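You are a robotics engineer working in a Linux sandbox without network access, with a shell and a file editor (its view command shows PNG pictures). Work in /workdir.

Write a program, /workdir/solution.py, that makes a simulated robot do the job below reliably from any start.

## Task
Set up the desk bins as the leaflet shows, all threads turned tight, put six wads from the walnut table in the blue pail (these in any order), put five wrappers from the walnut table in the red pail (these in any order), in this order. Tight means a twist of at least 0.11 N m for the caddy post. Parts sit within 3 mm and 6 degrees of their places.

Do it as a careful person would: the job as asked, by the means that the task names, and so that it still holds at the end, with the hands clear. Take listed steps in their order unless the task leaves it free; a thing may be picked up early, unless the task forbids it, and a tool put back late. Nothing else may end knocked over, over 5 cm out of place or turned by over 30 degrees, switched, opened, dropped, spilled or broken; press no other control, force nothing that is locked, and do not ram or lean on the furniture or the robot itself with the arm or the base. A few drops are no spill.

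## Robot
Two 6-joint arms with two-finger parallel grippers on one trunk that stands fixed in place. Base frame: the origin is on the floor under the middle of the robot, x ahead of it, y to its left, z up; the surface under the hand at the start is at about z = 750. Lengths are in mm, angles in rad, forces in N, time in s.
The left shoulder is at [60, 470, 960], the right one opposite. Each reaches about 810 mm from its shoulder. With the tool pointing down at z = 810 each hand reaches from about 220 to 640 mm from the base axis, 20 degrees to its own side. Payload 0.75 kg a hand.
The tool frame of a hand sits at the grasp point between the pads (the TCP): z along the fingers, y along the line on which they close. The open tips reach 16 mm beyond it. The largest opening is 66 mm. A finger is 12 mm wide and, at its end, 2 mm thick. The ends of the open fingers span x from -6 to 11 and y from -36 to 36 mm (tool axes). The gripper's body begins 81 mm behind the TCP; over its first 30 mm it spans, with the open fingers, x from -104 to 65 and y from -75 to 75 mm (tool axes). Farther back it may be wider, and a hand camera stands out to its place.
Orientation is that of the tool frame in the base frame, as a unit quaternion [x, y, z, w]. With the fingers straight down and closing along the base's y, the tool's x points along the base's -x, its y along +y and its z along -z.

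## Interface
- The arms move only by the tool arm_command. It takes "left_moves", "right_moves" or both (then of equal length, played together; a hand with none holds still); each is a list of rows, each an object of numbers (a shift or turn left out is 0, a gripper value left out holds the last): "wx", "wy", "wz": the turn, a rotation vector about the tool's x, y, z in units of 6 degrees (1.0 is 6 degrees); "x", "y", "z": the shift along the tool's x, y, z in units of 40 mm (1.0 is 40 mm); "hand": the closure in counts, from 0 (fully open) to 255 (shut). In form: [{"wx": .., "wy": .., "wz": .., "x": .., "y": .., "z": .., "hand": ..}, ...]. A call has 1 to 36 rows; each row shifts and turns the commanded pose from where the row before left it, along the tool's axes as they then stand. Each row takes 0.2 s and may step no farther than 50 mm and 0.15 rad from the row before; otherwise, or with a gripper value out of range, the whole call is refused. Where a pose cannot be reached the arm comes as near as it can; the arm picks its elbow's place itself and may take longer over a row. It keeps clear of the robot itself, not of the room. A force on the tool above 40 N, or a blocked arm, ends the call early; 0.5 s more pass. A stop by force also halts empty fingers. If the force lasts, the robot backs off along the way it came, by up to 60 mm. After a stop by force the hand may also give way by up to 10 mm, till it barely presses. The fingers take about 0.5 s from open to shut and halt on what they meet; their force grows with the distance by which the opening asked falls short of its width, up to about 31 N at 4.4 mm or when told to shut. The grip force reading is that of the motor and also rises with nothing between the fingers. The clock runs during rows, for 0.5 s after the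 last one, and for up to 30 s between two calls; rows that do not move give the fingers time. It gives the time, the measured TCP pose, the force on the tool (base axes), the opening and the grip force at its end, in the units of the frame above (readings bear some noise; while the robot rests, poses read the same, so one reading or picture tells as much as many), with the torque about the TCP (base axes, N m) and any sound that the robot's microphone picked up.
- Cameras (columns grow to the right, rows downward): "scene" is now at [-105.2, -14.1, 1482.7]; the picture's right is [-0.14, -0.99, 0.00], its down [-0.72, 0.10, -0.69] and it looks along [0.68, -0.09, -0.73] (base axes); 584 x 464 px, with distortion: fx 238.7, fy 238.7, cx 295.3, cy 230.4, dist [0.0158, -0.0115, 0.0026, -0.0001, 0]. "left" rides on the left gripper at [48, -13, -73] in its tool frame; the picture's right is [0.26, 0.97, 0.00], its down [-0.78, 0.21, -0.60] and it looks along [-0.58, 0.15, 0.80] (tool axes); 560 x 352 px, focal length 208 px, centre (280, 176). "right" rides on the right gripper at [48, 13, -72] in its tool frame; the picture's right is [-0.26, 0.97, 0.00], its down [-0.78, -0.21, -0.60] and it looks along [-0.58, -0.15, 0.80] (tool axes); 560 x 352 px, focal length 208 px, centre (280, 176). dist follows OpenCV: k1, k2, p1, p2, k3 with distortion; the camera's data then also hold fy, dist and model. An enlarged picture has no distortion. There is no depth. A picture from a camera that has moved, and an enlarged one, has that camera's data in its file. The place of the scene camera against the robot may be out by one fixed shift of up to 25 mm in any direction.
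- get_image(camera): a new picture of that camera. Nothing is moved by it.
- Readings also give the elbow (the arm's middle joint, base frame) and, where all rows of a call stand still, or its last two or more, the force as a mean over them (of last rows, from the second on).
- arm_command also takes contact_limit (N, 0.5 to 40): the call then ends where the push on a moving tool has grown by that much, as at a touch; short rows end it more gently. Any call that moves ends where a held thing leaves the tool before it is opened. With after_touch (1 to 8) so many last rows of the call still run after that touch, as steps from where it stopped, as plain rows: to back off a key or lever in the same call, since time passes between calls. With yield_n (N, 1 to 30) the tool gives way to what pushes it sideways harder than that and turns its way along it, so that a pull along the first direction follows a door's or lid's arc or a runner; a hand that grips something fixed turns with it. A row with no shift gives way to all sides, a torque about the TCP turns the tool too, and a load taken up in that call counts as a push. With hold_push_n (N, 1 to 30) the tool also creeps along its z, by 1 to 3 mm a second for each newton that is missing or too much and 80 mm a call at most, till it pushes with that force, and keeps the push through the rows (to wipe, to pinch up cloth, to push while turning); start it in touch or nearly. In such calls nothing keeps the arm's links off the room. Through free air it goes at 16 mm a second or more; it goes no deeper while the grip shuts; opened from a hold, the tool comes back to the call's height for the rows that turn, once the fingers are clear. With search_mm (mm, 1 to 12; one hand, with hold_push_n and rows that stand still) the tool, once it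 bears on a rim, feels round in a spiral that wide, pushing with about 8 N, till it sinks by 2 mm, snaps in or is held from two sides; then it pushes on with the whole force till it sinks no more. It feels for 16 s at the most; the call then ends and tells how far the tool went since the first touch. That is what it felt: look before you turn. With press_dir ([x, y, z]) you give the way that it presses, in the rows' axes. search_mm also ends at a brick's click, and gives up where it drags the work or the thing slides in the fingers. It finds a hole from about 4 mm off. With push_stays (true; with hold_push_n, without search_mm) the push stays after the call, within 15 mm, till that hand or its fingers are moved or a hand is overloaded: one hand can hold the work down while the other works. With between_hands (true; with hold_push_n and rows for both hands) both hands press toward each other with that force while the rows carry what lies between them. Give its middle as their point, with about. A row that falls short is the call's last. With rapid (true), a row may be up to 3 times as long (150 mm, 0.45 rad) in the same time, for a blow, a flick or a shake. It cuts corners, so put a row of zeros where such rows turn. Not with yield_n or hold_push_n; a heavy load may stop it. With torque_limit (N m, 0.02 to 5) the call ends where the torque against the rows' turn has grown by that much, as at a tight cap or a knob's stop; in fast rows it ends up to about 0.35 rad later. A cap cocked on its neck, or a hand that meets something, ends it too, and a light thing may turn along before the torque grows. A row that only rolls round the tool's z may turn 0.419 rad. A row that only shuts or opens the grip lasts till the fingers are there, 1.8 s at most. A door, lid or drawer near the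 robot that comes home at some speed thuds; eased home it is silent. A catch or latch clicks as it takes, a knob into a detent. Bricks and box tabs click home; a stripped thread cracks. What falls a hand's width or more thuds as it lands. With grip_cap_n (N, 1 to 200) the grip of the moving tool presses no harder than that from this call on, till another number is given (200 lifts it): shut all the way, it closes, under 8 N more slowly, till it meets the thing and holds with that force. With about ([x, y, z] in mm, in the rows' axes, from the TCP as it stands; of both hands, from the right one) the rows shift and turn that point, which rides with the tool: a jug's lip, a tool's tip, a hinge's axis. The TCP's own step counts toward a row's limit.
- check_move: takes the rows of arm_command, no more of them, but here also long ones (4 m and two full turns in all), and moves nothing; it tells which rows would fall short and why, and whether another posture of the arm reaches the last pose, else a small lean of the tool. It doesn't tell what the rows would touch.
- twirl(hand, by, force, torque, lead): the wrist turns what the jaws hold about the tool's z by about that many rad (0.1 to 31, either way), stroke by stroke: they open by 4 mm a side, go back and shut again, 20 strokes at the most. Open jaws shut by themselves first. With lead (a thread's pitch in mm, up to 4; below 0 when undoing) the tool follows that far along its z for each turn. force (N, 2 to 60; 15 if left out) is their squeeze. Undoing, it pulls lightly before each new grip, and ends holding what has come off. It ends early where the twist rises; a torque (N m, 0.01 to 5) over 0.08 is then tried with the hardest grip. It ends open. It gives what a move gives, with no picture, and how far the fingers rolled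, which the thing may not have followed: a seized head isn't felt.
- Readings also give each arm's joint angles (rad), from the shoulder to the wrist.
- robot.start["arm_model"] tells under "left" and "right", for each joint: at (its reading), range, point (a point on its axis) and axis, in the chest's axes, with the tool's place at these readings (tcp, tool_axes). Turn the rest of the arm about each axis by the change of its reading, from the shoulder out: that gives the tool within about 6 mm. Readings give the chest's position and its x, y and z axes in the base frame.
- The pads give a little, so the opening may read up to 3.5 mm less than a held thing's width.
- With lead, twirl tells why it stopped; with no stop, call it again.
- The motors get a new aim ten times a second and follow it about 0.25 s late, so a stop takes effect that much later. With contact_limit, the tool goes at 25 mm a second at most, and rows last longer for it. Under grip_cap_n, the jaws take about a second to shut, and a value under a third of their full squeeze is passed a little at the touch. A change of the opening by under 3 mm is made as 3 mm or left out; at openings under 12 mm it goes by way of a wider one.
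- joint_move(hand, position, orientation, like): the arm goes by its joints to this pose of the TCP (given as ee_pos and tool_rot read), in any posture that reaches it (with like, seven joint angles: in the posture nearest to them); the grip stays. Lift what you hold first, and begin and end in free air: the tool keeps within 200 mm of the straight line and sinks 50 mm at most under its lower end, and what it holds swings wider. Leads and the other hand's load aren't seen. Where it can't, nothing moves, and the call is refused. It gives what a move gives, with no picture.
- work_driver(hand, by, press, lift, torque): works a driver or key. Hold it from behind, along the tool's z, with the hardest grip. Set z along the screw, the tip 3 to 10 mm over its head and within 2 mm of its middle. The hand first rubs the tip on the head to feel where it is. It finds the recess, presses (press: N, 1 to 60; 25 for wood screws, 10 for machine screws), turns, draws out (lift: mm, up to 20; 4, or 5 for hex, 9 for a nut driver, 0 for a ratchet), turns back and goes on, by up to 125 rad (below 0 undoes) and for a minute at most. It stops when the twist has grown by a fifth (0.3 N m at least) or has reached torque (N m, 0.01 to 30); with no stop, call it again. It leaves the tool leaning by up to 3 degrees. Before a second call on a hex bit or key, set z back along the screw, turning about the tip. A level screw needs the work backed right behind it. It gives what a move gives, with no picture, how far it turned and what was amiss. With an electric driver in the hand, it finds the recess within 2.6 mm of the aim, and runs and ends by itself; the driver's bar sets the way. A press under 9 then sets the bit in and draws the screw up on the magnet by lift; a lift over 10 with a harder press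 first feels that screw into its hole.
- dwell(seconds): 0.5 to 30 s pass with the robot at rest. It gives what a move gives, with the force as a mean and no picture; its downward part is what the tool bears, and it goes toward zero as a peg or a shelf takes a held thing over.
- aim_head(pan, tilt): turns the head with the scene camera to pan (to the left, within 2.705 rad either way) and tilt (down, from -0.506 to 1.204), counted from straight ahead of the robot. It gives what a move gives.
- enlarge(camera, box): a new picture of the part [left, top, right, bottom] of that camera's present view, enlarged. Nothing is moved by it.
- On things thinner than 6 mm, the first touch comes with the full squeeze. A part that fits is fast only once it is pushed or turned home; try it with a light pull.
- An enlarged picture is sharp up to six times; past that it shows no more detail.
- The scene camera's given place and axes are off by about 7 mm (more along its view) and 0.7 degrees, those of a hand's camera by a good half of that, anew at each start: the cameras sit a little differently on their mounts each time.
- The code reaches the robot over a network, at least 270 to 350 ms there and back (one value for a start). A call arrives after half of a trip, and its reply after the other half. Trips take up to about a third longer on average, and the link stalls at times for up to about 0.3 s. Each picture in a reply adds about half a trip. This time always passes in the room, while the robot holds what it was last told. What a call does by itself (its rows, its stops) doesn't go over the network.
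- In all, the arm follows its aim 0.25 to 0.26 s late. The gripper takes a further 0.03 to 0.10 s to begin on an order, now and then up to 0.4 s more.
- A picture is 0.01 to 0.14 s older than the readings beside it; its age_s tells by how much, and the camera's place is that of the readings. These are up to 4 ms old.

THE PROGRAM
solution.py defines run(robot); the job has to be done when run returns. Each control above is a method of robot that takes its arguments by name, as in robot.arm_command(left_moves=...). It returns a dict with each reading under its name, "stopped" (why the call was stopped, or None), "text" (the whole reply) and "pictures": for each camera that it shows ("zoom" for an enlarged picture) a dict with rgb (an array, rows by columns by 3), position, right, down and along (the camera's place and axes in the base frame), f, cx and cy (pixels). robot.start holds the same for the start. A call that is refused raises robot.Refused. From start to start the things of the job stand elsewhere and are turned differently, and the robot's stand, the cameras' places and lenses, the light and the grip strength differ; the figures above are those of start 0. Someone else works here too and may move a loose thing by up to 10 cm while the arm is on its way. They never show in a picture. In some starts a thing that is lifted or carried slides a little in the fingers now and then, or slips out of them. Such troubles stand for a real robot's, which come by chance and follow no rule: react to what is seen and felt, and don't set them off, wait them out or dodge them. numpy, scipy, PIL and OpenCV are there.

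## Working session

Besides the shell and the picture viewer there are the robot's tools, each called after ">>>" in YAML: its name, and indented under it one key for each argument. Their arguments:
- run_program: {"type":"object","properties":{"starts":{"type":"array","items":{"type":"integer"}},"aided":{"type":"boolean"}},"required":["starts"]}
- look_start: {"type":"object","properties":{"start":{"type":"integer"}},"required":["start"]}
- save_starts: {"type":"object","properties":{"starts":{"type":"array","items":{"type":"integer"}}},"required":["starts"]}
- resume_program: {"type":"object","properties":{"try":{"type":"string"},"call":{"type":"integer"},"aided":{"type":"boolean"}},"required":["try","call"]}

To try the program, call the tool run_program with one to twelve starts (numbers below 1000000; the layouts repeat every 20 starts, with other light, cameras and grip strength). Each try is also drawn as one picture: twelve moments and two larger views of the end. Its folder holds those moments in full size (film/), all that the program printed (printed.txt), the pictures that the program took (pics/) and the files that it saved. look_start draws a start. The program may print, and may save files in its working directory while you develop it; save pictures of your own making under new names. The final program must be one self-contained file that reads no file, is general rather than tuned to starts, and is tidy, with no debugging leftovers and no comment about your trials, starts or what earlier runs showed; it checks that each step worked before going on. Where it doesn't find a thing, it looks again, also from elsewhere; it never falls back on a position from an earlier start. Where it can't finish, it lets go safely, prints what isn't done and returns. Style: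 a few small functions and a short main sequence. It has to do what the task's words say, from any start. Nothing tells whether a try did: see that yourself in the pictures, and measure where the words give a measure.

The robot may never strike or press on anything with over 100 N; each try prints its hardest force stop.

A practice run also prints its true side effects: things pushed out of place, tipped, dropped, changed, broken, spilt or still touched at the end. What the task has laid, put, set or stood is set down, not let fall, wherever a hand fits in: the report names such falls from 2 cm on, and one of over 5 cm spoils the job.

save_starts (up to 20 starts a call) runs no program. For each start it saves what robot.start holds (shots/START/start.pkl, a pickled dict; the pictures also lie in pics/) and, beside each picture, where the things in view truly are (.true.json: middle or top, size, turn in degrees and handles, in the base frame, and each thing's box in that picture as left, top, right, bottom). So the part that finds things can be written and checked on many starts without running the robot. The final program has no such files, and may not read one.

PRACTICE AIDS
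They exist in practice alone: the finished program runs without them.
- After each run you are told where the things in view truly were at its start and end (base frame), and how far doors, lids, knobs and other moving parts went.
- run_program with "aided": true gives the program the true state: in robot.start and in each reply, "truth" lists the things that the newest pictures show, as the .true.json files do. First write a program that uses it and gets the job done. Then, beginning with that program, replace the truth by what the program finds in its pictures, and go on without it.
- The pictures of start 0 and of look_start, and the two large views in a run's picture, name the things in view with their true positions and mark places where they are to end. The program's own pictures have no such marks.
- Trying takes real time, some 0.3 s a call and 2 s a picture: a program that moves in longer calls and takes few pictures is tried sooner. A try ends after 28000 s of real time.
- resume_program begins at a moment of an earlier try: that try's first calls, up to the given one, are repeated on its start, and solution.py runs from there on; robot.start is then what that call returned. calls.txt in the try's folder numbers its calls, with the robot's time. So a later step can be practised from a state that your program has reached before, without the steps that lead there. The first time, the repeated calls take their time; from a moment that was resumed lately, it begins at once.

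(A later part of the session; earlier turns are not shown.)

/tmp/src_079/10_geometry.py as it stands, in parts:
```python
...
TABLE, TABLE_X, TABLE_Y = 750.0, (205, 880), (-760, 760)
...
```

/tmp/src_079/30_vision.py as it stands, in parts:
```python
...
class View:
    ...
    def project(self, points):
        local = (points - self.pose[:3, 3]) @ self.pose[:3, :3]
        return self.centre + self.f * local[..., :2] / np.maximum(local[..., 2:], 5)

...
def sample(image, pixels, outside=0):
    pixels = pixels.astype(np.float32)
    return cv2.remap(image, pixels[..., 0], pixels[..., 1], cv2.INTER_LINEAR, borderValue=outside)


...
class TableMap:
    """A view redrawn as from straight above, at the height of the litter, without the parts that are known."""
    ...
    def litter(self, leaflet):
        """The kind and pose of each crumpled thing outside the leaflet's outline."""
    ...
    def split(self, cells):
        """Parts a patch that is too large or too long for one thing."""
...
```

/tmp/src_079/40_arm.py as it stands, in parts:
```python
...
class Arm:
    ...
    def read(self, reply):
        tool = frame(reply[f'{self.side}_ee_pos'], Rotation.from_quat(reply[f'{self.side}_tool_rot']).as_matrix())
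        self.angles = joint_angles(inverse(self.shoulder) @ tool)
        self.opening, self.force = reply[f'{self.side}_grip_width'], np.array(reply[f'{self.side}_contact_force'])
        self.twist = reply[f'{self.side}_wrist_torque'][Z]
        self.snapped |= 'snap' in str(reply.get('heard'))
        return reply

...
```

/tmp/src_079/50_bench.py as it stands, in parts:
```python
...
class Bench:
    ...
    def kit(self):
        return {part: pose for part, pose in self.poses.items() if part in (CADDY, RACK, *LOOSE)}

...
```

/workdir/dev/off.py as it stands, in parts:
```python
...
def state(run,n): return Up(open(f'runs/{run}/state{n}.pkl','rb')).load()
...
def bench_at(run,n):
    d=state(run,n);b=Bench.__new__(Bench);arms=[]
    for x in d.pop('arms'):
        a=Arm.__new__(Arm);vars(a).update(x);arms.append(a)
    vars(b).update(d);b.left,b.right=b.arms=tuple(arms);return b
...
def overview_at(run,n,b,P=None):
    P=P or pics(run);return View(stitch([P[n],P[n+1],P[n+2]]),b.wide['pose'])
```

```bash
cd /workdir && cat src/40_arm.py src/50_bench.py
```

```text
# ---------------------------------------------------------------- the arms

UPPER_ARM, FOREARM, HAND = 305.9, 300.0, 199.7
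JOINT_AXES = (Z, Y, Y, Z, Y, Z)
LOWEST = np.array([-2.2, -1.2, 0.36, -2.4, 0.25, -3.04])
HIGHEST = np.array([2.2, 1.39, 2.6, 2.4, 2.10, 3.04])
DOWN = spin(Y, np.pi)
STICTION = np.array([0.16, 0.7, 0.4, 0.16, 0.22, 0.18]) * DEG  # how far each joint trails its command
STIFFNESS = np.array([61, 252, 240, 47, 135, 30]) * 1000  # N mm/rad
SWAY = np.outer([-2.2, 2, -1.8, 1.6, -1.4, 1.2, -1, 0.8, -0.6, 0.4, 0], STICTION * [1, 1, -1, 1, 1, 1])
ERROR_SPREAD = np.r_[np.array([0.7, 0.7, 0.9, 2.5, 2.5, 3.5]) * DEG,  # offsets of the joints
                     12, 12, 10, 0.5 * DEG, 0.5 * DEG,  # place of the shoulder
                     0.4, 0.4, 0.8, 0.2 * DEG, 0.2 * DEG, 0.2 * DEG]  # place of the camera
FINGER = np.array([(16, -3.5, 8, 0, 2), (-20, -14, 16, 3, 18), (-47, -26, 26, 5, 28), (-80, -26, 26, 5, 28)])  # z, xs, ys
HAND_BOXES = (((-20, 35), (-75, 75), (-115, -79)), ((35, 65), (-38, 38), (-105, -72)),
              ((-104, -20), (-38, 38), (-160, -105)), ((-38, 38), (-38, 38), (-200, -115)))


def joint_frames(angles):
    """The frames of the six joints and of the tool, seen from the shoulder."""
    frames, pose = [], np.eye(4)
    for k, (axis, length) in enumerate(zip(JOINT_AXES, (0, UPPER_ARM, FOREARM, 0, 0, HAND))):
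        frames.append(pose @ spin(axis, angles[..., k]))
        pose = frames[-1] @ slide(z=length)
    return frames + [pose]


def joint_angles(tool, least_bend=0.0):
    """The angles that give the tool this pose, seen from the shoulder; a stretched arm where it is too far."""
    x, y, z = np.moveaxis(tool[..., :3, 3] - HAND * tool[..., :3, 2], -1, 0)
    bend = np.arccos(np.clip((x * x + y * y + z * z - UPPER_ARM ** 2 - FOREARM ** 2) / (2 * UPPER_ARM * FOREARM), -1, 1))
    swing, bend = np.arctan2(y, x), np.maximum(bend, least_bend)
    lift = np.arctan2(np.hypot(x, y), z) - np.arctan2(FOREARM * np.sin(bend), UPPER_ARM + FOREARM * np.cos(bend))
    wrist = spin(Y, -lift - bend) @ spin(Z, -swing) @ tool
    return np.stack([swing, lift, bend, np.arctan2(wrist[..., 1, 2], wrist[..., 0, 2]),
                     np.arccos(np.clip(wrist[..., 2, 2], -1, 1)), np.arctan2(wrist[..., 2, 1], -wrist[..., 2, 0])], -1)


def droop(angles):
    """How far the arm's weight pulls each joint from its command."""
    outreach = np.linalg.norm(joint_frames(angles)[-1][..., :2, 3], axis=-1)
    return (np.array([0, 0.1, 0.35, 0, 0, 0]) + np.multiply.outer(outreach, [0, 0.0019, 0, 0, 0, 0])) * DEG


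def leeway(angles):
    """How far the joints are from the nearest end of their ranges."""
    return np.minimum(angles - LOWEST, HIGHEST - angles).min(-1)


def paced(aims, speed):
    """Joint angles along a path through the aims, for each row of at most so many mm."""
    aims = np.vstack([np.linspace(a, b, 2 + int(abs(b - a).max() / 0.02))[:-1] for a, b in zip(aims, aims[1:])] + [aims[-1]])
    poses = joint_frames(aims)[-1]
    steps = change_between(poses[:-1], poses[1:])
    spent = np.cumsum(np.maximum(np.linalg.norm(steps[:, :3], axis=1) / speed, np.linalg.norm(steps[:, 3:], axis=1) / 0.14))
    marks = np.linspace(0, spent[-1], 2 + int(spent[-1]))[1:]
    return np.stack([np.interp(marks, np.r_[0, spent], column) for column in aims.T], 1)


def finger_points(opening, side, depths=(16, 9, 2, -6, -14, -23, -34, -47, -63, -80)):
    sections = np.stack([np.interp(np.negative(depths), -FINGER[:, 0], column) for column in FINGER.T], 1)
    points = np.vstack([block((left, (left + right) / 2, right), (inner, outer), (z,)) for z, left, right, inner, outer in sections])
    return (points + [0, opening / 2, 0]) * [1, side, 1]


def finger_edges(view, opening, pose):
    """The outline of the fingertips in the hand's camera; pose is that of the tool, taken about the camera."""
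    lines = (((13.9, 13.7, -11), (8.85, 2.8, 14.2), 12), ((6.6, 0, 16), (-2, 0, 16), 6), ((-1.8, 0.07, 14.2), (-13.9, 3.4, -20), 12))
    for (start, end, count), side in itertools.product(lines, (1, -1)):
        points = (np.linspace(start, end, count) + [0, opening / 2, 0]) * [1, side, 1] - view.pose[:3, 3]
        along = unit(np.gradient(view.project(apply(pose, points)), axis=0))
        yield 'any', points, along @ [[0, 1], [-1, 0]]


def camera_pose(picture):
    return frame(picture['position'], np.stack([picture['right'], picture['down'], picture['along']], 1))


def zoom(robot, camera, wide, pixels, margin=8):
    """An enlarged picture that holds these pixels of the camera's wide view."""
    size = np.array(wide.rgb.shape[1::-1], float)
    pixels = np.clip(pixels + 0.5, 0, size)
    extent = size * np.clip(((np.ptp(pixels, axis=0) + 2 * margin) / size).max(), 0.07, 1)
    corner = np.clip((pixels.min(0) + pixels.max(0) - extent) / 2, 0, size - extent)
    return robot.enlarge(camera=camera, box=[*map(float, corner), *map(float, corner + extent)])['pictures']['zoom']


class Arm:
    """Moves an arm to true poses, making up for its calibrated errors and for the friction in its joints."""

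    def __init__(self, robot, side):
        self.robot, self.side, self.sign = robot, side, 1 if side == 'left' else -1
        self.shoulder = slide(60, 470 * self.sign, 960)
        self.given_mount = frame((48.1, -12.7 * self.sign, -72.7), np.transpose(
            [[0.256 * self.sign, 0.9666, 0], [-0.7755, 0.2054 * self.sign, -0.597], [-0.5772, 0.1528 * self.sign, 0.8022]]))
        self.mount = self.given_mount
        self.wide = View(robot.start['pictures'][side], self.mount)
        self.error, self.sightings = np.zeros(len(ERROR_SPREAD)), []
        self.home = joint_angles(slide(220, 50 * self.sign, 120) @ DOWN)
        self.load, self.load_pose = None, None  # the part in the hand and its pose in the tool's frame
        self.snapped = False
        self.read(robot.start)
        self.aim, self.trim = self.angles - droop(self.angles), np.zeros(6)  # the command, and what it needs beyond the droop

    def read(self, reply):
        tool = frame(reply[f'{self.side}_ee_pos'], Rotation.from_quat(reply[f'{self.side}_tool_rot']).as_matrix())
        self.angles = joint_angles(inverse(self.shoulder) @ tool)
        self.opening, self.force = reply[f'{self.side}_grip_width'], np.array(reply[f'{self.side}_contact_force'])
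        self.twist = reply[f'{self.side}_wrist_torque'][Z]
        self.snapped |= 'snap' in str(reply.get('heard'))
        return reply

    def true_frames(self, angles, error=None):
        error = self.error if error is None else error
        base = nudged(self.shoulder, np.r_[error[6:11], 0])
        return [base @ pose for pose in joint_frames(angles + error[:6])]

    def angles_for(self, pose, least_bend=0.0):
        base = nudged(self.shoulder, np.r_[self.error[6:11], 0])
        return joint_angles(inverse(base) @ pose, least_bend) - self.error[:6]

    def bearing(self, pose):
        return np.arctan2(pose[..., 1, 3] - self.shoulder[1, 3], pose[..., 0, 3] - self.shoulder[0, 3])

    @property
    def pose(self):
        return self.true_frames(self.angles)[-1]

    def command(self, rows, **options):
        reply = self.read(self.robot.arm_command(**{f'{self.side}_moves': rows}, **options))
        if reply['stopped'] or 'out of reach' in reply['text']:
            self.aim = self.angles - droop(self.angles) + self.trim
        if self.load and 'left the tool' in str(reply['stopped']):
            name, self.load = self.load.name, None
            self.back_out(min(self.opening + 16, 66))
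            raise Trouble(f'the {name} has slipped out of the fingers')
        return reply

    def send(self, aims, **options):
        """Runs the command through these joint angles, one to a row; gives why it was stopped, or None."""
        poses = joint_frames(np.vstack([self.aim, aims]))[-1]
        steps = change_between(np.eye(4), inverse(poses[:-1]) @ poses[1:]) / np.repeat([40, 6 * DEG], 3)
        rows = [dict(zip(('x', 'y', 'z', 'wx', 'wy', 'wz'), map(float, step))) for step in steps]
        for first in range(0, len(rows), 36):
            reply = self.command(rows[first:first + 36], **options)
            if reply['stopped'] or 'out of reach' in reply['text']:
                return reply['stopped'] or 'out of reach'
        self.aim = aims[-1]
        return None

    def give(self, force):
        """How far the joints give under this force on the tool."""
        *joints, tool = self.true_frames(self.angles)
        levers = [np.cross(joint[:3, axis], tool[:3, 3] - joint[:3, 3]) for joint, axis in zip(joints, JOINT_AXES)]
        return np.array(levers) @ force / STIFFNESS

    def weigh(self):
        """Takes the trim of the two joints that bear the arm from the force reading."""
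        self.trim[1:3] = (self.aim + self.give(self.force) + droop(self.angles) - self.angles)[1:3]

    def follow(self, path, speed=40, push=0.0, **options):
        """Moves through a list of joint angles at so many mm a row; the command leads each joint by its friction."""
        path = np.vstack([self.angles, path])
        lead = self.trim - droop(path[1:]) + STICTION * np.tanh(np.diff(path, axis=0) / (0.1 * DEG)) - self.give([0, 0, push])
        aims = np.vstack([self.aim, np.stack([path[:-1] + lead, path[1:] + lead], 1).reshape(-1, 6)])
        return self.send(paced(aims, speed), **options)

    def line(self, start, end):
        """The joint angles along the straight line between two poses, or as near to it as the arm reaches."""
        change = change_between(start, end)
        count = 2 + int(max(np.linalg.norm(change[:3]) / 20, np.linalg.norm(change[3:]) / 0.15))
        return self.angles_for(np.array([nudged(start, change * share) for share in np.linspace(0, 1, count)]), LOWEST[2] - 0.06)

    def go(self, pose, speed=15, **options):
        return self.follow(self.line(self.pose, pose)[1:], speed, **options)

    def settle(self, pose, tolerance=0.9, tries=3):
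        """Corrects the command until the tool has come to this pose; a fading sway frees the joints from their friction."""
        goal = self.angles_for(pose, LOWEST[2] - 0.06)
        for _ in range(tries):
            off = change_between(self.pose, pose)
            if max(*abs(off[:3] / [1, 1, 2]), 100 * np.linalg.norm(off[3:])) < tolerance or self.send(goal - droop(goal) + self.trim + SWAY):
                break
            self.trim = self.trim + 0.7 * (goal - self.angles)

    def insist(self, pose):
        """Leads the command on by what the tool lacks of this pose on the level, as when friction holds its load back."""
        for _ in range(4):
            off = change_between(self.pose, pose) * [1, 1, 0, 0, 0, 1]
            if np.linalg.norm(off[:2]) > 2.5 or abs(off[5]) > 1.5 * DEG:
                self.send(paced([self.aim, self.aim + self.angles_for(nudged(self.pose, off)) - self.angles], 12))

    def roll(self, angle, step, **options):
        """Turns the last joint alone to this angle, by so much a row."""
        aims = np.linspace(self.aim, np.r_[self.aim[:5], angle], 2 + int(abs(angle - self.aim[5]) / step))
        return self.send(np.vstack([aims[1:], aims[-1]]), **options)

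    def relax(self):
        """Takes the command back to where the tool is, so that it presses on nothing; the last joint keeps its aim."""
        self.weigh()
        self.send(paced(np.array([self.aim, np.r_[(self.angles - droop(self.angles) + self.trim)[:5], self.aim[5]]]), 20))

    def grip(self, opening, **options):
        """Opens the fingers that far; 0 shuts them on what lies between."""
        if opening == 0 or abs(opening - self.opening) > 2:
            self.command([{'hand': float(np.interp(opening, (0, 19, 35, 50, 66), (255, 180, 120, 60, 0)))}], **options)
        return self.opening

    def back_out(self, opening):
        self.grip(opening)
        self.go(self.pose @ slide(z=-45))

    def rest_at(self, angles):
        """Ends a move with a joint move, after which the commanded pose is known again."""
        tool = self.shoulder @ joint_frames(angles)[-1]
        with contextlib.suppress(self.robot.Refused):
            self.read(self.robot.joint_move(hand=self.side, position=tool[:3, 3].tolist(),
                                            orientation=Rotation.from_matrix(tool[:3, :3]).as_quat().tolist()))
            self.aim, self.trim = angles, np.zeros(6)

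    def hide(self, view, whole_arm=False):
        """Marks where the fingers, or all of the arm, stand in a view."""
        for side in (1, -1):
            fingers = finger_points(self.opening - 1.6, side, (16, -20, -48)) * [1.1, 1.04, 1.03]
            view.cover(apply(self.pose, fingers), view.hidden)
        if whole_arm:
            frames = self.true_frames(self.angles)
            for pose, box in [(frames[-1], box) for box in HAND_BOXES] + [(frames[2], ((-42, 42), (-42, 42), (0, FOREARM + 40)))]:
                view.cover(apply(pose, block(*box)), view.hidden)
        return view

    def look(self, points):
        """An enlarged view of these points from the hand's camera."""
        picture = zoom(self.robot, self.side, self.wide, self.wide.project(apply(inverse(self.pose), points)))
        self.angles = joint_angles(inverse(self.shoulder) @ camera_pose(picture) @ inverse(self.given_mount))
        return self.hide(View(picture, self.pose @ nudged(self.mount, self.error[11:])))

    def find_fingers(self):
        """Finds where the camera sits on the hand, from its pictures of the fingertips."""
        sights = []
        for opening in (36, 50, 66):
            self.grip(opening)
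            picture = zoom(self.robot, self.side, self.wide, self.wide.project(block((-15, 20), (-46, 46), (-5, 16))))
            sights.append((View(picture, self.given_mount), self.opening))
        self.mount = fit_mount(sights, self.given_mount)

    def calibrate(self):
        """Fits the arm's errors to all sightings: joint angles, a landmark's pose in the camera and its true pose."""
        angles, seen, true = map(np.array, zip(*self.sightings))

        def misses(scaled):
            error = scaled * ERROR_SPREAD
            off = change_between(true, self.true_frames(angles, error)[-1] @ nudged(self.mount, error[11:]) @ seen)
            return np.r_[(off / [0.6, 0.6, 0.8, 0.3 * DEG, 0.3 * DEG, 0.15 * DEG]).ravel(), scaled]

        self.error = least_squares(misses, self.error / ERROR_SPREAD, loss='soft_l1', f_scale=1.5).x * ERROR_SPREAD


def fit_mount(sights, mount):
    guess = slide(*mount[:3, 3])
    shifts = block(*[np.arange(-11, 11.1)] * 3)
    scores = 0
    for view, opening in sights:
        for _, points, normals in finger_edges(view, opening, guess):
            pixels = view.project(apply(guess, points[::2]) + shifts[:, None])
            step = sample(view.rgb, pixels + 4 * normals[::2]) - sample(view.rgb, pixels - 4 * normals[::2])
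            scores = scores + np.minimum(np.linalg.norm(step, axis=2), 25).sum(1)
    found, share = fit(sights, slide(*shifts[scores.argmax()]) @ guess, np.repeat([3, 0.15 * DEG], 3), (1.5, 1, 0.6), finger_edges)
    return guess @ inverse(found) @ mount


# ---------------------------------------------------------------- what is where on the table

LOOSE = (BLUE_PAIL, RED_PAIL, YELLOW_RING, GREEN_RING, KNOB, RED_SIGN, BLUE_SIGN, POST)


class Bench:
    """The robot, and the poses of all things as they were last seen."""

    def __init__(self, robot):
        self.robot = robot
        self.left, self.right = self.arms = Arm(robot, 'left'), Arm(robot, 'right')
        self.poses, self.mounted = {}, set()
        self.wide = self.map = None
        self.decoys = []  # places where the table only looks like litter to the scene camera
        self.failures, self.chance = 0, np.random.default_rng(0)
        self.leaflet = np.array([[TABLE_X[1], -100], [TABLE_X[1], 100], [TABLE_X[1] + 50, 0]])

    def vary(self, spread, count):
        """Random numbers that grow with the failures of the present step, so that no try repeats the last."""
        return self.chance.normal(0, spread * min(self.failures, 3), count)

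    def aim_head(self):
        self.robot.aim_head(pan=0, tilt=0.85)
        picture = self.robot.get_image(camera='scene')['pictures']['scene']
        self.wide = View(picture, camera_pose(picture))

    def scene_view(self, picture):
        view = View(picture, self.wide.pose)
        for arm in self.arms:
            arm.hide(view, whole_arm=True)
        return view

    def look(self, points, margin=4):
        """An enlarged view of these points from the scene camera."""
        return self.scene_view(zoom(self.robot, 'scene', self.wide, self.wide.project(points), margin))

    def overview(self):
        pixels = self.wide.project(block(TABLE_X, TABLE_Y, (TABLE, TABLE + 20)))
        (left, top), (right, bottom) = np.clip([pixels.min(0), pixels.max(0)], 0, self.wide.rgb.shape[1::-1])
        cuts = np.linspace(left, right, 4)
        tiles = [zoom(self.robot, 'scene', self.wide, np.array([[a, top - 6], [b, bottom]]), 3) for a, b in zip(cuts, cuts[1:])]
        return self.scene_view(stitch(tiles))

    def place_caddy(self, pose):
        self.poses[CADDY] = on_table(*pose[:2, 3], yaw_of(pose))
        self.poses.update({part: self.poses[CADDY] @ SEATS[part] for part in self.mounted})

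    def shape(self, part):
        """The part as it shows now."""
        if part is CADDY:
            return assembly(self.mounted)
        if RING_OF.get(part) in self.mounted:
            part_to_ring = inverse(SEATS[part]) @ SEATS[RING_OF[part]]
            pieces = part.pieces + [piece.moved(part_to_ring) for piece in RING_OF[part].pieces]
            return replace(part, pieces=pieces, sunk=hidden_foot(part))
        return replace(part, sunk=hidden_foot(part)) if part in self.mounted else part

    def find_caddy(self, view, spread=ON_TABLE):
        """The caddy's pose: near where it was, or else where its blue and its red side show."""
        shape = self.shape(CADDY)
        sides = (blobs(view, view.mask(part.colour), TABLE + (75 if part in self.mounted else PLATE), 900) for part in (BLUE_PAIL, RED_PAIL))
        guesses = [on_table(*(blue + red)[:2] / 2, np.arctan2(*(red - blue)[1::-1])) @ slide(y=-WELL_Y)
                   for blue, red in itertools.product(*sides) if abs(np.linalg.norm((red - blue)[:2]) - 2 * WELL_X) < 25]
        best, best_share = None, 0.4
        for guess in (self.poses.get(CADDY), search(view, shape, guesses, 20)[1]):
            if guess is not None and best_share < 0.6:
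                pose, share = fit([(self.look(apply(guess, shape.corners)), shape)], guess, spread, (10, 7, 4, 2) * 2 + (1.2, 1.2))
                if share > best_share:
                    best, best_share = pose, share
        if best is None:
            raise Trouble('the caddy is not to be seen')
        return best

    def find(self, part, view):
        """The pose of a loose part wherever the view shows it; or None."""
        lift = RACK_FLOOR if part.sunk else 0
        seeds = blobs(view, view.mask(part.colour), TABLE + lift + (part.height + part.sunk) / 2, 250)
        if part is POST and BLUE_SIGN in self.poses:
            seeds = np.vstack([seeds, apply(self.poses[BLUE_SIGN], [0, 35, 0])])
        seeds = [seed for seed in seeds if TABLE_X[0] < seed[0] < TABLE_X[1] and TABLE_Y[0] < seed[1] < TABLE_Y[1]]
        found = [search(view, part, [on_table(*seed[:2], yaw, lift) for yaw in part.yaws], part.radius + 20) for seed in seeds]
        least = 0.45 - 0.07 * min(self.failures, 4)  # a hand's camera will check a doubtful match
        right, left = self.map.sides if self.map else TABLE_Y
        for _, guess in sorted((hit for hit in found if hit[0] > 0.25), key=lambda hit: (not right < hit[1][1, 3] < left, -hit[0])):
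            pose, share = fit([(view, part)], guess, ON_TABLE)
            if least - 0.15 < share < 0.55:
                pose, share = fit([(self.look(apply(pose, part.corners), 8), part)], pose, ON_TABLE)
            if share > least:
                return pose
        return None

    def survey(self):
        """Looks at the whole table and finds the loose parts and the litter anew, but for what an arm hides."""
        view = self.overview()
        caddy = self.find_caddy(view)
        self.poses = {part: pose for part, pose in self.poses.items() if part not in (self.left.load, self.right.load)
                      and (part in (CADDY, RACK) or (view.silhouette(part, pose) & view.hidden).any())}
        self.place_caddy(caddy)
        self.note_parts(view)
        for part, offset in ((BLUE_SIGN, 0), (RED_SIGN, 35)):
            if part in self.poses and part not in self.mounted:
                self.poses[RACK] = self.poses[part] @ slide(0, offset, -RACK_FLOOR)
        if BLUE_SIGN not in self.poses and RED_SIGN in self.poses and RED_SIGN not in self.mounted:
            self.poses[BLUE_SIGN] = self.poses[RACK] @ slide(z=RACK_FLOOR)  # hidden behind the red one
        self.map = TableMap(view, TABLE_X, TABLE_Y, self.poses, whole_table=True)
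        self.leaflet = cv2.convexHull(np.vstack([self.leaflet, self.map.leaflet()]).astype(np.float32))[:, 0]
        self.note_litter(self.map, self.decoys)

    def note_parts(self, view):
        """Seeks the loose parts that are missing; each known part's colours are first taken out of the view."""
        for part in (*self.kit(), *(part for part in LOOSE if part not in (*self.poses, *self.mounted, self.left.load, self.right.load))):
            pose = self.poses[part] if part in self.poses else self.find(part, view)
            if pose is not None and part is not RACK:
                self.poses[part] = pose
                area = cv2.dilate(view.silhouette(part, pose, above=part.sunk), disc(5))
                for colour in {piece.colour for piece in part.pieces}:
                    view.mask(colour)[area > 0] = 0

    def note_litter(self, table_map, passed_over=()):
        known = [*passed_over, *(self.poses[piece] for piece in self.litter('wad', 'wrapper'))]
        for name, pose in table_map.litter(self.leaflet):
            if TABLE_X[0] < pose[0, 3] < TABLE_X[1] - 60 and all(distance(pose, other) > 38 for other in known):
                self.poses[scrap(name)] = pose

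    def kit(self):
        return {part: pose for part, pose in self.poses.items() if part in (CADDY, RACK, *LOOSE)}

    def room(self, changes=()):
        """The room as it is, or with some things elsewhere or, for None, gone."""
        changes = dict(changes)
        if CADDY in changes:
            changes.update({part: None if changes[CADDY] is None else changes[CADDY] @ SEATS[part] for part in self.mounted})
        return Room({part: pose for part, pose in {**self.poses, **changes}.items() if pose is not None}, self.leaflet)

    def arm_for(self, part):
        return self.left if part in (KNOB, BLUE_PAIL, YELLOW_RING) or part.name == 'wad' else self.right

    def litter(self, *names):
        return [part for part in self.poses if part.name in names]
```

```bash
cd /workdir && cat src/60_routes.py src/90_main.py; cat dev/whole.py dev/rs.sh
```

```text
# ---------------------------------------------------------------- keeping clear

PLATFORM_X, PLATFORM_TOP = 210.0, 835.0


def box_points(*spans):
    points = block(*(np.linspace(a, b, 2 + int((b - a) / 25)) for a, b in spans))
    return points[((points == points.min(0)) | (points == points.max(0))).any(1)]


HAND_POINTS = np.vstack([box_points(*box) for box in HAND_BOXES])


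class Room:
    """The table, the robot's platform, the leaflet and the things on the table."""

    def __init__(self, poses, leaflet):
        tubes = [(*apply(pose, [x, y, 0])[:2], middle, half, pose[2, 3] + bottom, pose[2, 3] + top)
                 for part, pose in poses.items() for x, y, middle, half, bottom, top in part.tubes]
        for a, b in zip(leaflet, np.roll(leaflet, 1, 0)):
            tubes += [(x + 12, y, 0, 15, TABLE, TABLE + 330) for x, y in np.linspace(a, b, 2 + int(np.linalg.norm(b - a) / 18))[1:]]
        self.tubes = np.array(tubes, np.float32)

    def gaps(self, points, enough=40, table=TABLE):
        """The distance of each point from the nearest thing, as far as it is below enough."""
        x, y, z = np.moveaxis(points.astype(np.float32), -1, 0)
        platform = np.maximum(0.9 * (x - PLATFORM_X) + 0.4 * (z - TABLE), z - PLATFORM_TOP)
        gaps = np.minimum(np.minimum(z - table, platform), enough)
        least, most = points.min((0, 1), initial=1e4), points.max((0, 1), initial=-1e4)
        for middle_x, middle_y, middle, half, bottom, top in self.tubes:
            span = middle + half + enough
            if not (least[0] - span < middle_x < most[0] + span and least[1] - span < middle_y < most[1] + span):
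                continue
            near = (abs(x - middle_x) < span) & (abs(y - middle_y) < span) & (z < top + enough)
            beside = abs(np.hypot(x[near] - middle_x, y[near] - middle_y) - middle) - half
            above = np.maximum(z[near] - top, bottom - z[near])
            gap = np.hypot(np.maximum(beside, 0), np.maximum(above, 0)) + np.minimum(np.maximum(beside, above), 0)
            gaps[near] = np.minimum(gaps[near], gap)
        return gaps

    def clearance(self, arm, angles, opening, load=None, enough=40):
        """For each row of joint angles, how near the hand, the forearm and the load's points come to anything."""
        frames = arm.true_frames(np.reshape(angles, (-1, 6)))
        tip = np.vstack([finger_points(opening, 1), finger_points(opening, -1), np.empty((0, 3)) if load is None else load])
        forearm = apply(frames[2], block((0,), (0,), np.linspace(120, FOREARM, 5)))
        return np.min([self.gaps(apply(frames[-1], tip), enough, TABLE - 10).min(1),
                       self.gaps(apply(frames[-1], HAND_POINTS), enough + 4).min(1) - 4,
                       self.gaps(forearm, enough + 50).min(1) - 50], 0)


def load_points(arm):
    if arm.load is None:
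        return None
    corners = arm.load.corners
    return apply(arm.load_pose, corners[::1 + len(corners) // 80])


def way_out(arm, pose, height, outreach):
    """Joint angles that lead from a pose straight up to this height, and then in to this distance from the shoulder."""
    top, outward = slide(z=max(height - pose[2, 3], 0)) @ pose, (pose - arm.shoulder)[:2, 3]
    inner = slide(*outward * min(outreach / np.linalg.norm(outward) - 1, 0)) @ top
    return np.vstack([arm.line(pose, top), arm.line(top, inner)])


def route(room, arm, goal, margin):
    """The lowest way up, over and down to the goal's joint angles that keeps clear, else the clearest."""
    start, end = arm.pose, arm.true_frames(goal)[-1]
    if np.linalg.norm((start - end)[:3, 3]) < 25 and abs(goal - arm.angles).max() < 0.25:
        return [goal]
    at_ends = room.clearance(arm, [arm.angles, goal], arm.opening, load_points(arm), margin)
    options = []
    for height, outreach in itertools.product(min(start[2, 3], end[2, 3]) + np.arange(0, 360, 20), (np.inf, 560)):
        up, down = way_out(arm, start, height, outreach), way_out(arm, end, height, outreach)[::-1]
        over = np.linspace(up[-1], down[0], 2 + int(abs(down[0] - up[-1]).max() / 0.05))
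        path = np.vstack([up, over, down])
        needed = np.repeat([0.7 * at_ends[0] - 1, margin - 1, 0.7 * at_ends[1] - 1], [len(up), len(over), len(down)])
        gaps = room.clearance(arm, path, arm.opening, load_points(arm), margin)
        if leeway(path).min() > -0.15 and abs(path[:, 5]).max() < HIGHEST[5] + 0.08:
            if (gaps >= needed).all():
                return path
            options.append(((gaps - np.minimum(needed, 8)).min(), path))
    spare, path = max(options, key=lambda option: option[0], default=(-99, None))
    if spare < -4:
        raise Trouble(f'the {arm.side} arm has no clear way')
    return path


def travel(bench, arm, goal, *onward, margin=22):
    """Takes the hand, and what it holds, to these joint angles, and straight on through any further ones."""
    if onward or abs(goal - arm.angles).max() > 0.02:
        stopped = arm.follow([*route(bench.room(), arm, goal, margin), *onward], 30 if arm.load in LOOSE else 42)
        if stopped:
            raise Trouble(f'the {arm.side} arm was stopped: {stopped}')


def park(bench, but=None):
    """Takes the empty hands out of the scene camera's sight."""
    for arm in bench.arms:
        if arm is not but and not arm.load and abs(arm.home - arm.angles).max() > 0.05:
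            travel(bench, arm, arm.home)
            arm.rest_at(arm.home)


# ---------------------------------------------------------------- looking about

LOOKOUTS = on_table(*np.transpose([(520, 0)] + [(x, side * y) for x, y in ((340, 290), (600, 280), (360, 540), (620, 540)) for side in (1, -1)]))


def look_round(bench):
    park(bench)
    bench.survey()


def views_onto(bench, arm, place, most_slant, ranges, margin):
    """Joint angles, drawn at random, that show this place to the hand's camera."""
    bearing, slant, roll, away = bench.chance.uniform(
        (-np.pi, 0, -np.pi, ranges[0]), (np.pi, most_slant, np.pi, ranges[1]), (2500, 4)).T
    tools = (place @ spin(Z, bearing) @ spin(Y, slant) @ slide(z=away) @ DOWN @ spin(Z, roll)
             @ spin(Y, 20 * DEG) @ slide(*-arm.mount[:3, 3]))
    angles = arm.angles_for(tools)
    good = (leeway(angles) > 0.1) & (abs(angles[:, 3]) < 1.3) & (tools[:, 2, 2] < -0.5) & (tools[:, 1, 3] * arm.sign > -200)
    angles = angles[good][:300]
    return angles[bench.room().clearance(arm, angles, 66, enough=margin + 1) > margin]


def hover_over(bench, place, ranges):
    """Brings the nearer hand's camera over a place; gives that arm, or None if it does not get there."""
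    arm = min(bench.arms, key=lambda arm: distance(arm.shoulder, place))
    angles = views_onto(bench, arm, place, 35 * DEG, ranges, 35)
    if not len(angles):
        return None
    park(bench, but=arm)
    travel(bench, arm, angles[distance(arm.true_frames(angles)[-1] @ arm.mount, place).argmin()])
    return arm


def look_down_on(bench, place):
    """Seeks litter and missing parts round a place with the nearer hand's camera."""
    arm = hover_over(bench, place, (300, 380))
    if arm:
        view, span = arm.look(apply(place, circle(170, 0))), np.array([-190, 190])
        bench.note_parts(view)
        bench.note_litter(TableMap(view, place[0, 3] + span, place[1, 3] + span, bench.kit(), whole_table=True))


def look_for(bench, part):
    """Seeks a part from all the lookouts, once the scene camera has missed it twice."""
    for lookout in LOOKOUTS if bench.failures else ():
        look_down_on(bench, lookout)
        if part in bench.poses:
            return
    raise Trouble(f'the {part.name} is not to be seen')


# ---------------------------------------------------------------- calibrating the arms

def viewpoints(bench, arm, count, margin):
    """Joint angles that show the caddy to the hand's camera, as unlike each other and the earlier ones as may be."""
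    angles = views_onto(bench, arm, bench.poses[CADDY], 58 * DEG, (190, 380), margin)
    chosen = [sighting[0] for sighting in arm.sightings] or [arm.home]
    for _ in range(min(count, len(angles))):
        unlike = np.linalg.norm((angles[:, None] - chosen) * [1.5, 1.5, 1.5, 1.2, 1.2, 0.5], axis=2).min(1)
        chosen.append(angles[unlike.argmax()])
    return sorted(chosen[max(len(arm.sightings), 1):], key=lambda angles: angles[5])


def sight_caddy(bench, arm):
    """Finds the caddy in the hand's camera, and refits the arm's errors so that it lies where the scene camera saw it."""
    caddy, rough = bench.poses[CADDY], len(arm.sightings) < 3
    view = arm.look(apply(caddy, block((-150, 150), (-74, 74), (0, 30)) * (1.35 if rough else 1.05)))
    guess = search(view, CADDY, [caddy @ spin(Z, turn * DEG) for turn in (-6, 0, 6)], 70)[1] if rough else caddy
    pose, share = fit([(view, CADDY)], guess, FREE, (14, 8, 4, 2, 1.2, 1.2) if rough else (6, 4, 2, 1.2, 1.2))
    if share > 0.6 and distance(pose, caddy) < (25 if arm.sightings else 50):
        arm.sightings.append((arm.angles, inverse(view.pose) @ pose, caddy))
        arm.calibrate()


def calibrate(bench, arm, sightings, margin):
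    """Shows the caddy to the hand's camera till the arm has so many sightings of it."""
    for _ in range(5):
        if len(arm.sightings) >= sightings:
            return
        caddy, before = bench.poses[CADDY], (list(arm.sightings), arm.error)
        for angles in viewpoints(bench, arm, sightings + 1 - len(arm.sightings), margin):
            travel(bench, arm, angles, margin=margin - 10)
            sight_caddy(bench, arm)
        look_round(bench)
        if distance(bench.poses[CADDY], caddy) > 3:  # someone has moved it meanwhile
            arm.sightings, arm.error = before
    raise Trouble(f"the {arm.side} hand's camera does not find the caddy")


def get_ready(bench):
    for arm in bench.arms:
        start = arm.pose
        arm.follow(np.vstack([arm.line(start, slide(z=max(1040 - start[2, 3], 0)) @ start), arm.home]))
        arm.rest_at(arm.home)
    bench.aim_head()
    seen = bench.find_caddy(bench.overview(), FREE)
    bench.place_caddy(seen)
    bench.wide.pose = bench.poses[CADDY] @ inverse(seen) @ bench.wide.pose
    bench.survey()
    for arm in bench.arms:
        arm.find_fingers()


def calibrate_arms(bench, sightings, margin):
    """Calibrates both arms; what they then share of an offset is the scene camera's, and is taken out of all that is known."""
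    for arm in bench.arms:
        calibrate(bench, arm, sightings, margin)
    offset = (bench.left.error[6:8] + bench.right.error[6:8]) / 2
    back = slide(*-offset)
    bench.wide.pose, bench.leaflet = back @ bench.wide.pose, bench.leaflet - offset
    bench.poses = {part: back @ pose for part, pose in bench.poses.items()}
    for arm in bench.arms:
        arm.error[6:8] -= offset
        arm.sightings = [(angles, seen, back @ true) for angles, seen, true in arm.sightings]


# ---------------------------------------------------------------- the job

TRIES = 12


def recover(bench):
    """Feels what the hands still hold, takes them aside and looks at the table anew.

    A part that has failed twice in the same grip is set down, to be taken afresh; so is a ring at once, as it tips in the fingers.
    """
    for arm in bench.arms:
        if arm.load and arm.grip(0) < grips_of(arm.load).widths[0]:
            arm.load = None
        if arm.load not in (None, CADDY, *bench.mounted):
            travel(bench, arm, arm.home)
    look_round(bench)
    for arm in bench.arms:
        if arm.load not in (None, CADDY, *bench.mounted) and not arm.load.sunk and (bench.failures % 3 == 2 or arm.load in RINGS):
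            put_aside(bench, arm)


def attempt(bench, step, *arguments):
    for bench.failures in range(TRIES):
        try:
            if bench.failures and bench.map:
                recover(bench)
            return step(bench, *arguments)
        except (Trouble, bench.robot.Refused) as trouble:
            last = trouble
    raise Trouble(last)


def withdraw(bench):
    """Sets down what the hands still hold and takes them clear."""
    for arm in bench.arms:
        with contextlib.suppress(Trouble, bench.robot.Refused):
            if arm.load is CADDY or arm.load in bench.mounted:
                release(bench, arm, grips_of(arm.load).opening)
            elif arm.load:
                put_aside(bench, arm)
    with contextlib.suppress(Trouble, bench.robot.Refused):
        park(bench)


STEPS = (('find the things', get_ready),
         ('calibrate the arms', calibrate_arms, 4, 60),
         ('bring the caddy within reach', fetch_caddy, 1),
         ('calibrate the arms finely', calibrate_arms, 9, 40),
         ('screw the post tight', screw_post),
         ('set the caddy straight', fetch_caddy, 2),
         ('snap the knob on', mount, KNOB, snap_knob),
         ('put the blue pail in', mount, BLUE_PAIL, stand_pail),
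         ('put the red pail in', mount, RED_PAIL, stand_pail),
         ('turn the owls to the front', owls_to_front, 2.5 * DEG),
         ('lay the yellow ring on', mount, YELLOW_RING, lay_ring),
         ('snap the yellow ring home', press_ring, YELLOW_RING),
         ('lay the green ring on', mount, GREEN_RING, lay_ring),
         ('snap the green ring home', press_ring, GREEN_RING),
         ('check the owls', owls_to_front, 3.5 * DEG),
         ('put the red sign in', mount, RED_SIGN, slot_sign),
         ('put the blue sign in', mount, BLUE_SIGN, slot_sign),
         ('check the owls again', owls_to_front, 4 * DEG),
         *((f'put wad {k + 1} in the blue pail', bin_piece, 'wad', BLUE_PAIL) for k in range(6)),
         ('check for stray wads', bin_strays, 'wad', BLUE_PAIL),
         *((f'put wrapper {k + 1} in the red pail', bin_piece, 'wrapper', RED_PAIL) for k in range(5)),
         ('check for stray wrappers', bin_strays, 'wrapper', RED_PAIL))


def run(robot):
    bench = Bench(robot)
    for number, (_, step, *arguments) in enumerate(STEPS):
        try:
            attempt(bench, step, *arguments)
        except Trouble as trouble:
            print(f'Stopped, as {trouble}. Not done:', '; '.join(name for name, *_ in STEPS[number:]))
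            break
    withdraw(bench)
def run(robot):
  try:
    b=begin(robot);steps(b,FIRST,LAST);park(b);b.look(apply(b.poses[CADDY],b.shape(CADDY).corners));say('DONE')
  except SystemExit: pass
#!/bin/bash
# rs.sh RUN:STATE:FIRST[:LAST] ...
python3 dev/build.py dev/whole.py "$@"
```

```bash
cd /workdir && cat dev/off.py dev/mklit.py dev/tlit.py; W=500 dev/pic.py 079_start103:907,985 2
```

```text
exec(open('/workdir/dev/mksight.py').read().split("if __name__")[0])
np.set_printoptions(precision=2)
def state(run,n): return Up(open(f'runs/{run}/state{n}.pkl','rb')).load()
def refit_inputs(run,n,P=None):
    V,guess,a,k=pickle.load(open(f'runs/{run}/fit{n:04d}.pkl','rb'));P=P or pics(run);views=[]
    for pose,f,c,h in V:
        j=max((q for q in P if q<=n and abs(P[q]['f']-f)<1e-6 and abs(P[q]['cx']-.5-c[0])<1e-6));v=View(P[j],pose);v.hidden=cv2.imdecode(h,0);views.append(v)
    return views,guess,a,k
def bench_at(run,n):
    d=state(run,n);b=Bench.__new__(Bench);arms=[]
    for x in d.pop('arms'):
        a=Arm.__new__(Arm);vars(a).update(x);arms.append(a)
    vars(b).update(d);b.left,b.right=b.arms=tuple(arms);return b
def hand_view(arm,pic,opening=66):
    arm.opening=opening;arm.angles=joint_angles(inverse(arm.shoulder)@camera_pose(pic)@inverse(arm.given_mount))
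    return arm.hide(View(pic,arm.pose@nudged(arm.mount,arm.error[11:])))
def overview_at(run,n,b,P=None):
    P=P or pics(run);return View(stitch([P[n],P[n+1],P[n+2]]),b.wide['pose'])
exec(open('/workdir/dev/off.py').read())
import re
D=[]
for d in sys.argv[1:]:
    run=os.path.basename(d);L=[(int(m[1]),m[2],m[3]) for l in open(d+'/trace.txt') for m in [re.match(r'\[(\d+)\] = examine (\w+) (wad|wrapper)',l)] if m]
    S=sorted(int(re.findall(r'state(\d+)',f)[0]) for f in glob.glob(d+'/state*.pkl'))
    if not L or not S: continue
    P=pics(run)
    for c,side,name in L:
        b=bench_at(run,max([s for s in S if s<=c],default=S[0]));v=hand_view(getattr(b,side),P[c]);g=v.at_height(np.array(v.rgb.shape[1::-1])/2,TABLE+10)
        D.append((run,c,name,P[c],v.pose,cv2.imencode('.png',v.hidden)[1],g,{p.name:q for p,q in b.kit().items()}))
pickle.dump(D,open('dev/lit.pkl','wb'));print(len(D))
exec(open('/workdir/dev/off.py').read())
D=pickle.load(open('dev/lit.pkl','rb'));BY={p.name:p for p in NAMES.values()};ims=[]
for run,c,name,pic,pose,h,g,kit in D[int(sys.argv[1]):int(sys.argv[2])]:
    v=View(pic,pose);v.hidden=cv2.imdecode(h,0);m=TableMap(v,g[0]+np.array([-75,75]),g[1]+np.array([-75,75]),{BY[n]:q for n,q in kit.items()})
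    im=np.clip(255*(sample(v.rgb,v.project(m.points))[...,::-1]/255)**.6,0,255).astype(np.uint8).copy();im[m.open==0]//=2
    im[cv2.morphologyEx(m.rough.astype(np.uint8),cv2.MORPH_GRADIENT,disc(3))>0]=(0,0,255)
    for n,p in m.litter():
        q=lambda x:tuple(int(k) for k in((apply(p,x)-m.points[0,0])[1::-1]/m.cell))
        cv2.line(im,q([-30,0,0]),q([30,0,0]),(255,0,0) if n=='wad' else (0,255,0),3);cv2.line(im,q([0,-15,0]),q([0,15,0]),(255,0,0) if n=='wad' else (0,255,0),3)
    im=cv2.resize(im[30:-30,30:-30],(150,150),interpolation=cv2.INTER_AREA);cv2.putText(im,f'{run[9:]}:{c}',(2,12),0,.4,(255,255,255),1);ims.append(im)
grid(ims,9)
```

View /tmp/m.png

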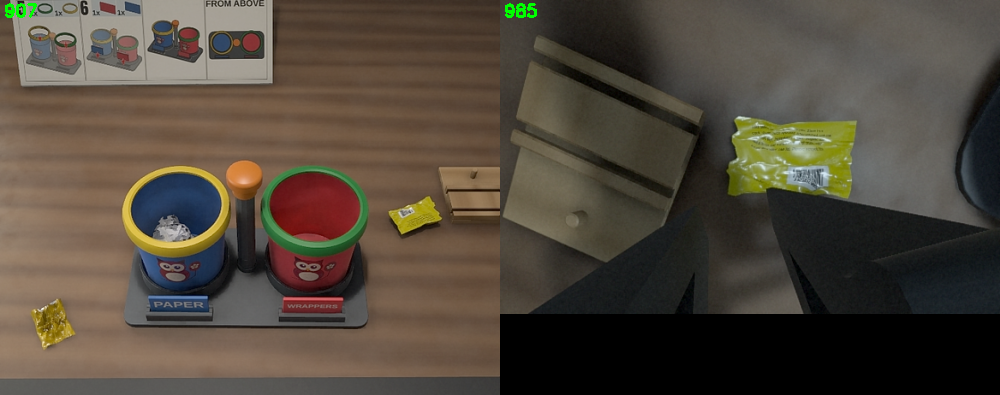

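```bash
cd /workdir && cat dev/mksight.py | head -40; head -c 1500 runs/079_start103/trace.txt; echo; grep -n "survey" runs/079_start103/trace.txt | sed -n 1,5p | cut -c1-300; nproc
```

```text
exec(open('/workdir/dev/lib.py').read())
import json,os
exec(open('/workdir/dev/tail.py').read().replace("open('trace.txt','w')","open('/dev/null','w')"));fit=_fit
def pics(run):
    calls=[int(l.split()[0]) for l in open(f'runs/{run}/calls.txt') if 'enlarge' in l]
    P=sorted(glob.glob(f'runs/{run}/pics/*_zoom.png'),key=lambda f:int(os.path.basename(f).split('_')[0]))
    out={}
    for c,f in zip(calls[len(calls)-len(P):],P):
        j=json.load(open(f[:-4]+'.json'));j['rgb']=cv2.imread(f)[:,:,::-1].copy();out[c]=j
    return out
if __name__=='__main__':
  D=[]
  for run,st in (('023_start0',198),('023_start4',322),('023_start2',50),('015_start0',49),('013_start4',None),('012_start7',None)):
    fs=glob.glob(f'runs/{run}/state*.pkl')
    if not fs: continue
    d=Up(open(f'runs/{run}/state{st}.pkl' if st else fs[0],'rb')).load();P=pics(run)
    for x in d['arms']:
        x.pop('wide');x.pop('robot');L=[]
        for ang,seen,true in x['sightings']:
            cam=x['shoulder']@joint_frames(ang)[-1]@x['given_mount']
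            c=min(P,key=lambda c:np.linalg.norm(np.array(P[c]['position'])-cam[:3,3]));L.append((c,P[c]))
        D.append((run,x,L))
  pickle.dump(D,open('dev/sight023.pkl','wb'));print([(r,x['side'],len(L)) for r,x,L in D])
[0] STEP find the things
[1]    arm_c l n=10  p=[ 280.3  519.9 1080.9] F=[2.8 0.9 1.9] w=66.0 T=0.04 t=2.7
[2]    joint l n=0  p=[ 279.5  519.9 1079.8] F=[-0.1  0.1  0.8] w=66.0 T=-0.02 t=3.8
[3]    arm_c r n=13  p=[ 276.7 -519.7 1083.4] F=[ 2.7 -0.1  1.8] w=66.0 T=-0.01 t=7.3
[4]    joint r n=0  p=[ 278.9 -520.4 1079.3] F=[ 0.6 -1.1  2.6] w=66.0 T=0.0 t=8.4
[5]    aim_h r n=0 {'pan': 0, 'tilt': 0.85} p=[ 278.9 -520.4 1078.9] F=[-0.2 -0.7  1.6] w=66.0 T=0.02 t=9.8
[10]   fit caddy <[620.9 103.7 767.2] y-85.1 t0.8> d [-18.3  -3.8  17.2  -0.5  -0.6  -0.6] share 0.89 TRUE [616, 103, 765] y-85 t0
[14]   fit caddy <[620.8 103.8 750. ] y-85.1 t0.0> d [-0.1  0.1 -0.  -0.  -0.   0. ] share 0.89 TRUE [616, 103, 765] y-85 t0
[15]   fit blue sign <[ 489.9 -314.5  758. ] y-90.0 t0.0> d [-0.1  0.5 -0.   0.   0.  -0.2] share 0.97 TRUE [485, -315, 779] y-90 t0
[16]    arm_c l n=1  p=[ 278.8  519.7 1078.1] F=[-1.  -0.3  1.1] w=35.9 T=-0.04 t=17.6
[18]    arm_c l n=1  p=[ 278.8  519.7 1077.9] F=[-0.6 -1.1  0.4] w=49.9 T=0.02 t=19.4
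[20]    arm_c l n=1  p=[ 278.7  519.7 1077.8] F=[-0.8  0.2  1.8] w=66.0 T=0.0 t=21.2
[22]    arm_c r n=1  p=[ 278.7 -520.4 1077.6] F=[-0.8 -0.2  0.2] w=35.9 T=-0.02 t=23.1
[24]    arm_c r n=1  p=[ 278.7 -520.3 1077.5] F=[-0.2 -0.4 -0.5] w=49.9 T=0.01 t=24.9
[26]    arm_c r n=1  p=[ 278.7 -520.3 1077.6] F=[-1.4 -0.2  0.2] w=66.0 T=-0.01 t=26.7
[27] checkpoint find the things 27
[27] STEP calibrate the arms
[27] > calibrate left 4 60
[28]    arm_c l n=17  p=[581.9 12
2
```

```bash
cd /workdir && cat > /tmp/sp.py <<'EOF'
exec(open('/workdir/dev/off.py').read())
import re
out=[]
_split=TableMap.split
for d in sorted(glob.glob('runs/079_start*')+glob.glob('runs/072_start*')+glob.glob('runs/071_start*')):
    run=os.path.basename(d)
    if not os.path.isdir(d): continue
    S=sorted(int(re.findall(r'state(\d+)',f)[0]) for f in glob.glob(d+'/state*.pkl'))
    calls=[(int(l.split()[0]),l) for l in open(d+'/calls.txt') if 'enlarge' in l]
    F=sorted(glob.glob(f'{d}/pics/*_zoom.png'),key=lambda f:int(os.path.basename(f).split('_')[0]))
    M=dict(zip([c for c,_ in calls][len(calls)-len(F):],F))
    sc={c for c,l in calls if 'scene' in l}
    ov=[c for c in sorted(sc) if c+1 in sc and c+2 in sc and c+3 in sc and c-1 not in sc and c in M]
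    seen=[]
    for c in ov:
        s=min([q for q in S if q>=c],default=S[-1])
        if c<600: continue
        try: b=bench_at(run,s)
        except Exception as e: continue
        if len(b.mounted)<8: continue
        P={}
        for k in range(3):
            j=json.load(open(M[c+k][:-4]+'.json'));j['rgb']=cv2.imread(M[c+k])[:,:,::-1].copy();P[c+k]=j
        v=overview_at(run,c,b,P)
        m=TableMap(v,TABLE_X,TABLE_Y,b.kit(),whole_table=True)
        def sp(self,cells):
            w,l=np.sqrt(abs(np.linalg.eigvalsh(np.cov(cells.T))))*self.cell
            y=self.yellow[tuple(cells.T)];p=self.points[tuple(cells.T)].mean(0)
            if all(np.linalg.norm(p-q)>8 for q in seen) and len(cells)*self.cell**2>600 and p[0]<TABLE_X[1]-60:
                seen.append(p)
                g=np.stack(np.meshgrid(p[0]-np.arange(-75,75.),p[1]-np.arange(-75,75.),[TABLE+12],indexing='ij'),-1)[:,:,0]
                im=np.clip(sample(v.rgb,v.project(g)),0,255).astype(np.uint8)[...,::-1]
                yc=cells[y>0];yl=np.sqrt(abs(np.linalg.eigvalsh(np.cov(yc.T))))*self.cell if len(yc)>5 else [0,0]
                out.append((run,c,p,len(cells)*self.cell**2,w,l,y.mean(),len(_split(self,cells)),im,yl))
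            return _split(self,cells)
        TableMap.split=sp
        list(m.litter(b.leaflet))
    print(run,len(ov),len(out),flush=True)
pickle.dump(out,open('/tmp/sp.pkl','wb'))
EOF
python3 /tmp/sp.py 2>&1 | tail -5
```

```text
079_start107 0 0
079_start110 0 0
079_start111 0 0
079_start117 0 0
079_start99 0 0
```

```bash
cd /workdir && sed -n 900,912p runs/079_start103/calls.txt | cut -c1-200
```

```text
900 1550.7 s arm_command
901 1554.4 s arm_command
902 1555.7 s arm_command
903 1557.3 s arm_command
904 1560.4 s arm_command
905 1561.5 s joint_move
906 1561.8 s enlarge
907 1562.4 s enlarge
908 1562.9 s enlarge
909 1563.7 s enlarge
910 1564.5 s enlarge
911 1568.8 s arm_command
912 1569.2 s enlarge
```

```bash
cd /workdir && python3 - <<'EOF'
s=open('/tmp/sp.py').read()
s=s.replace("sc={c for c,l in calls if 'scene' in l}","J={c:json.load(open(f[:-4]+'.json')) for c,f in M.items()};sc={c for c in J if J[c]['position'][2]>1400}")
s=s.replace("ov=[c for c in sorted(sc) if c+1 in sc and c+2 in sc and c+3 in sc and c-1 not in sc and c in M]","ov=[c for c in sorted(sc) if c+1 in sc and c+2 in sc and c+3 in sc and abs(J[c]['f']-J[c+1]['f'])<1 and abs(J[c]['f']-J[c+2]['f'])<1]")
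open('/tmp/sp.py','w').write(s)
EOF
python3 /tmp/sp.py 2>&1 | tail -5
```

```text
079_start107 0 0
079_start110 0 0
079_start111 0 0
079_start117 0 0
079_start99 0 0
```

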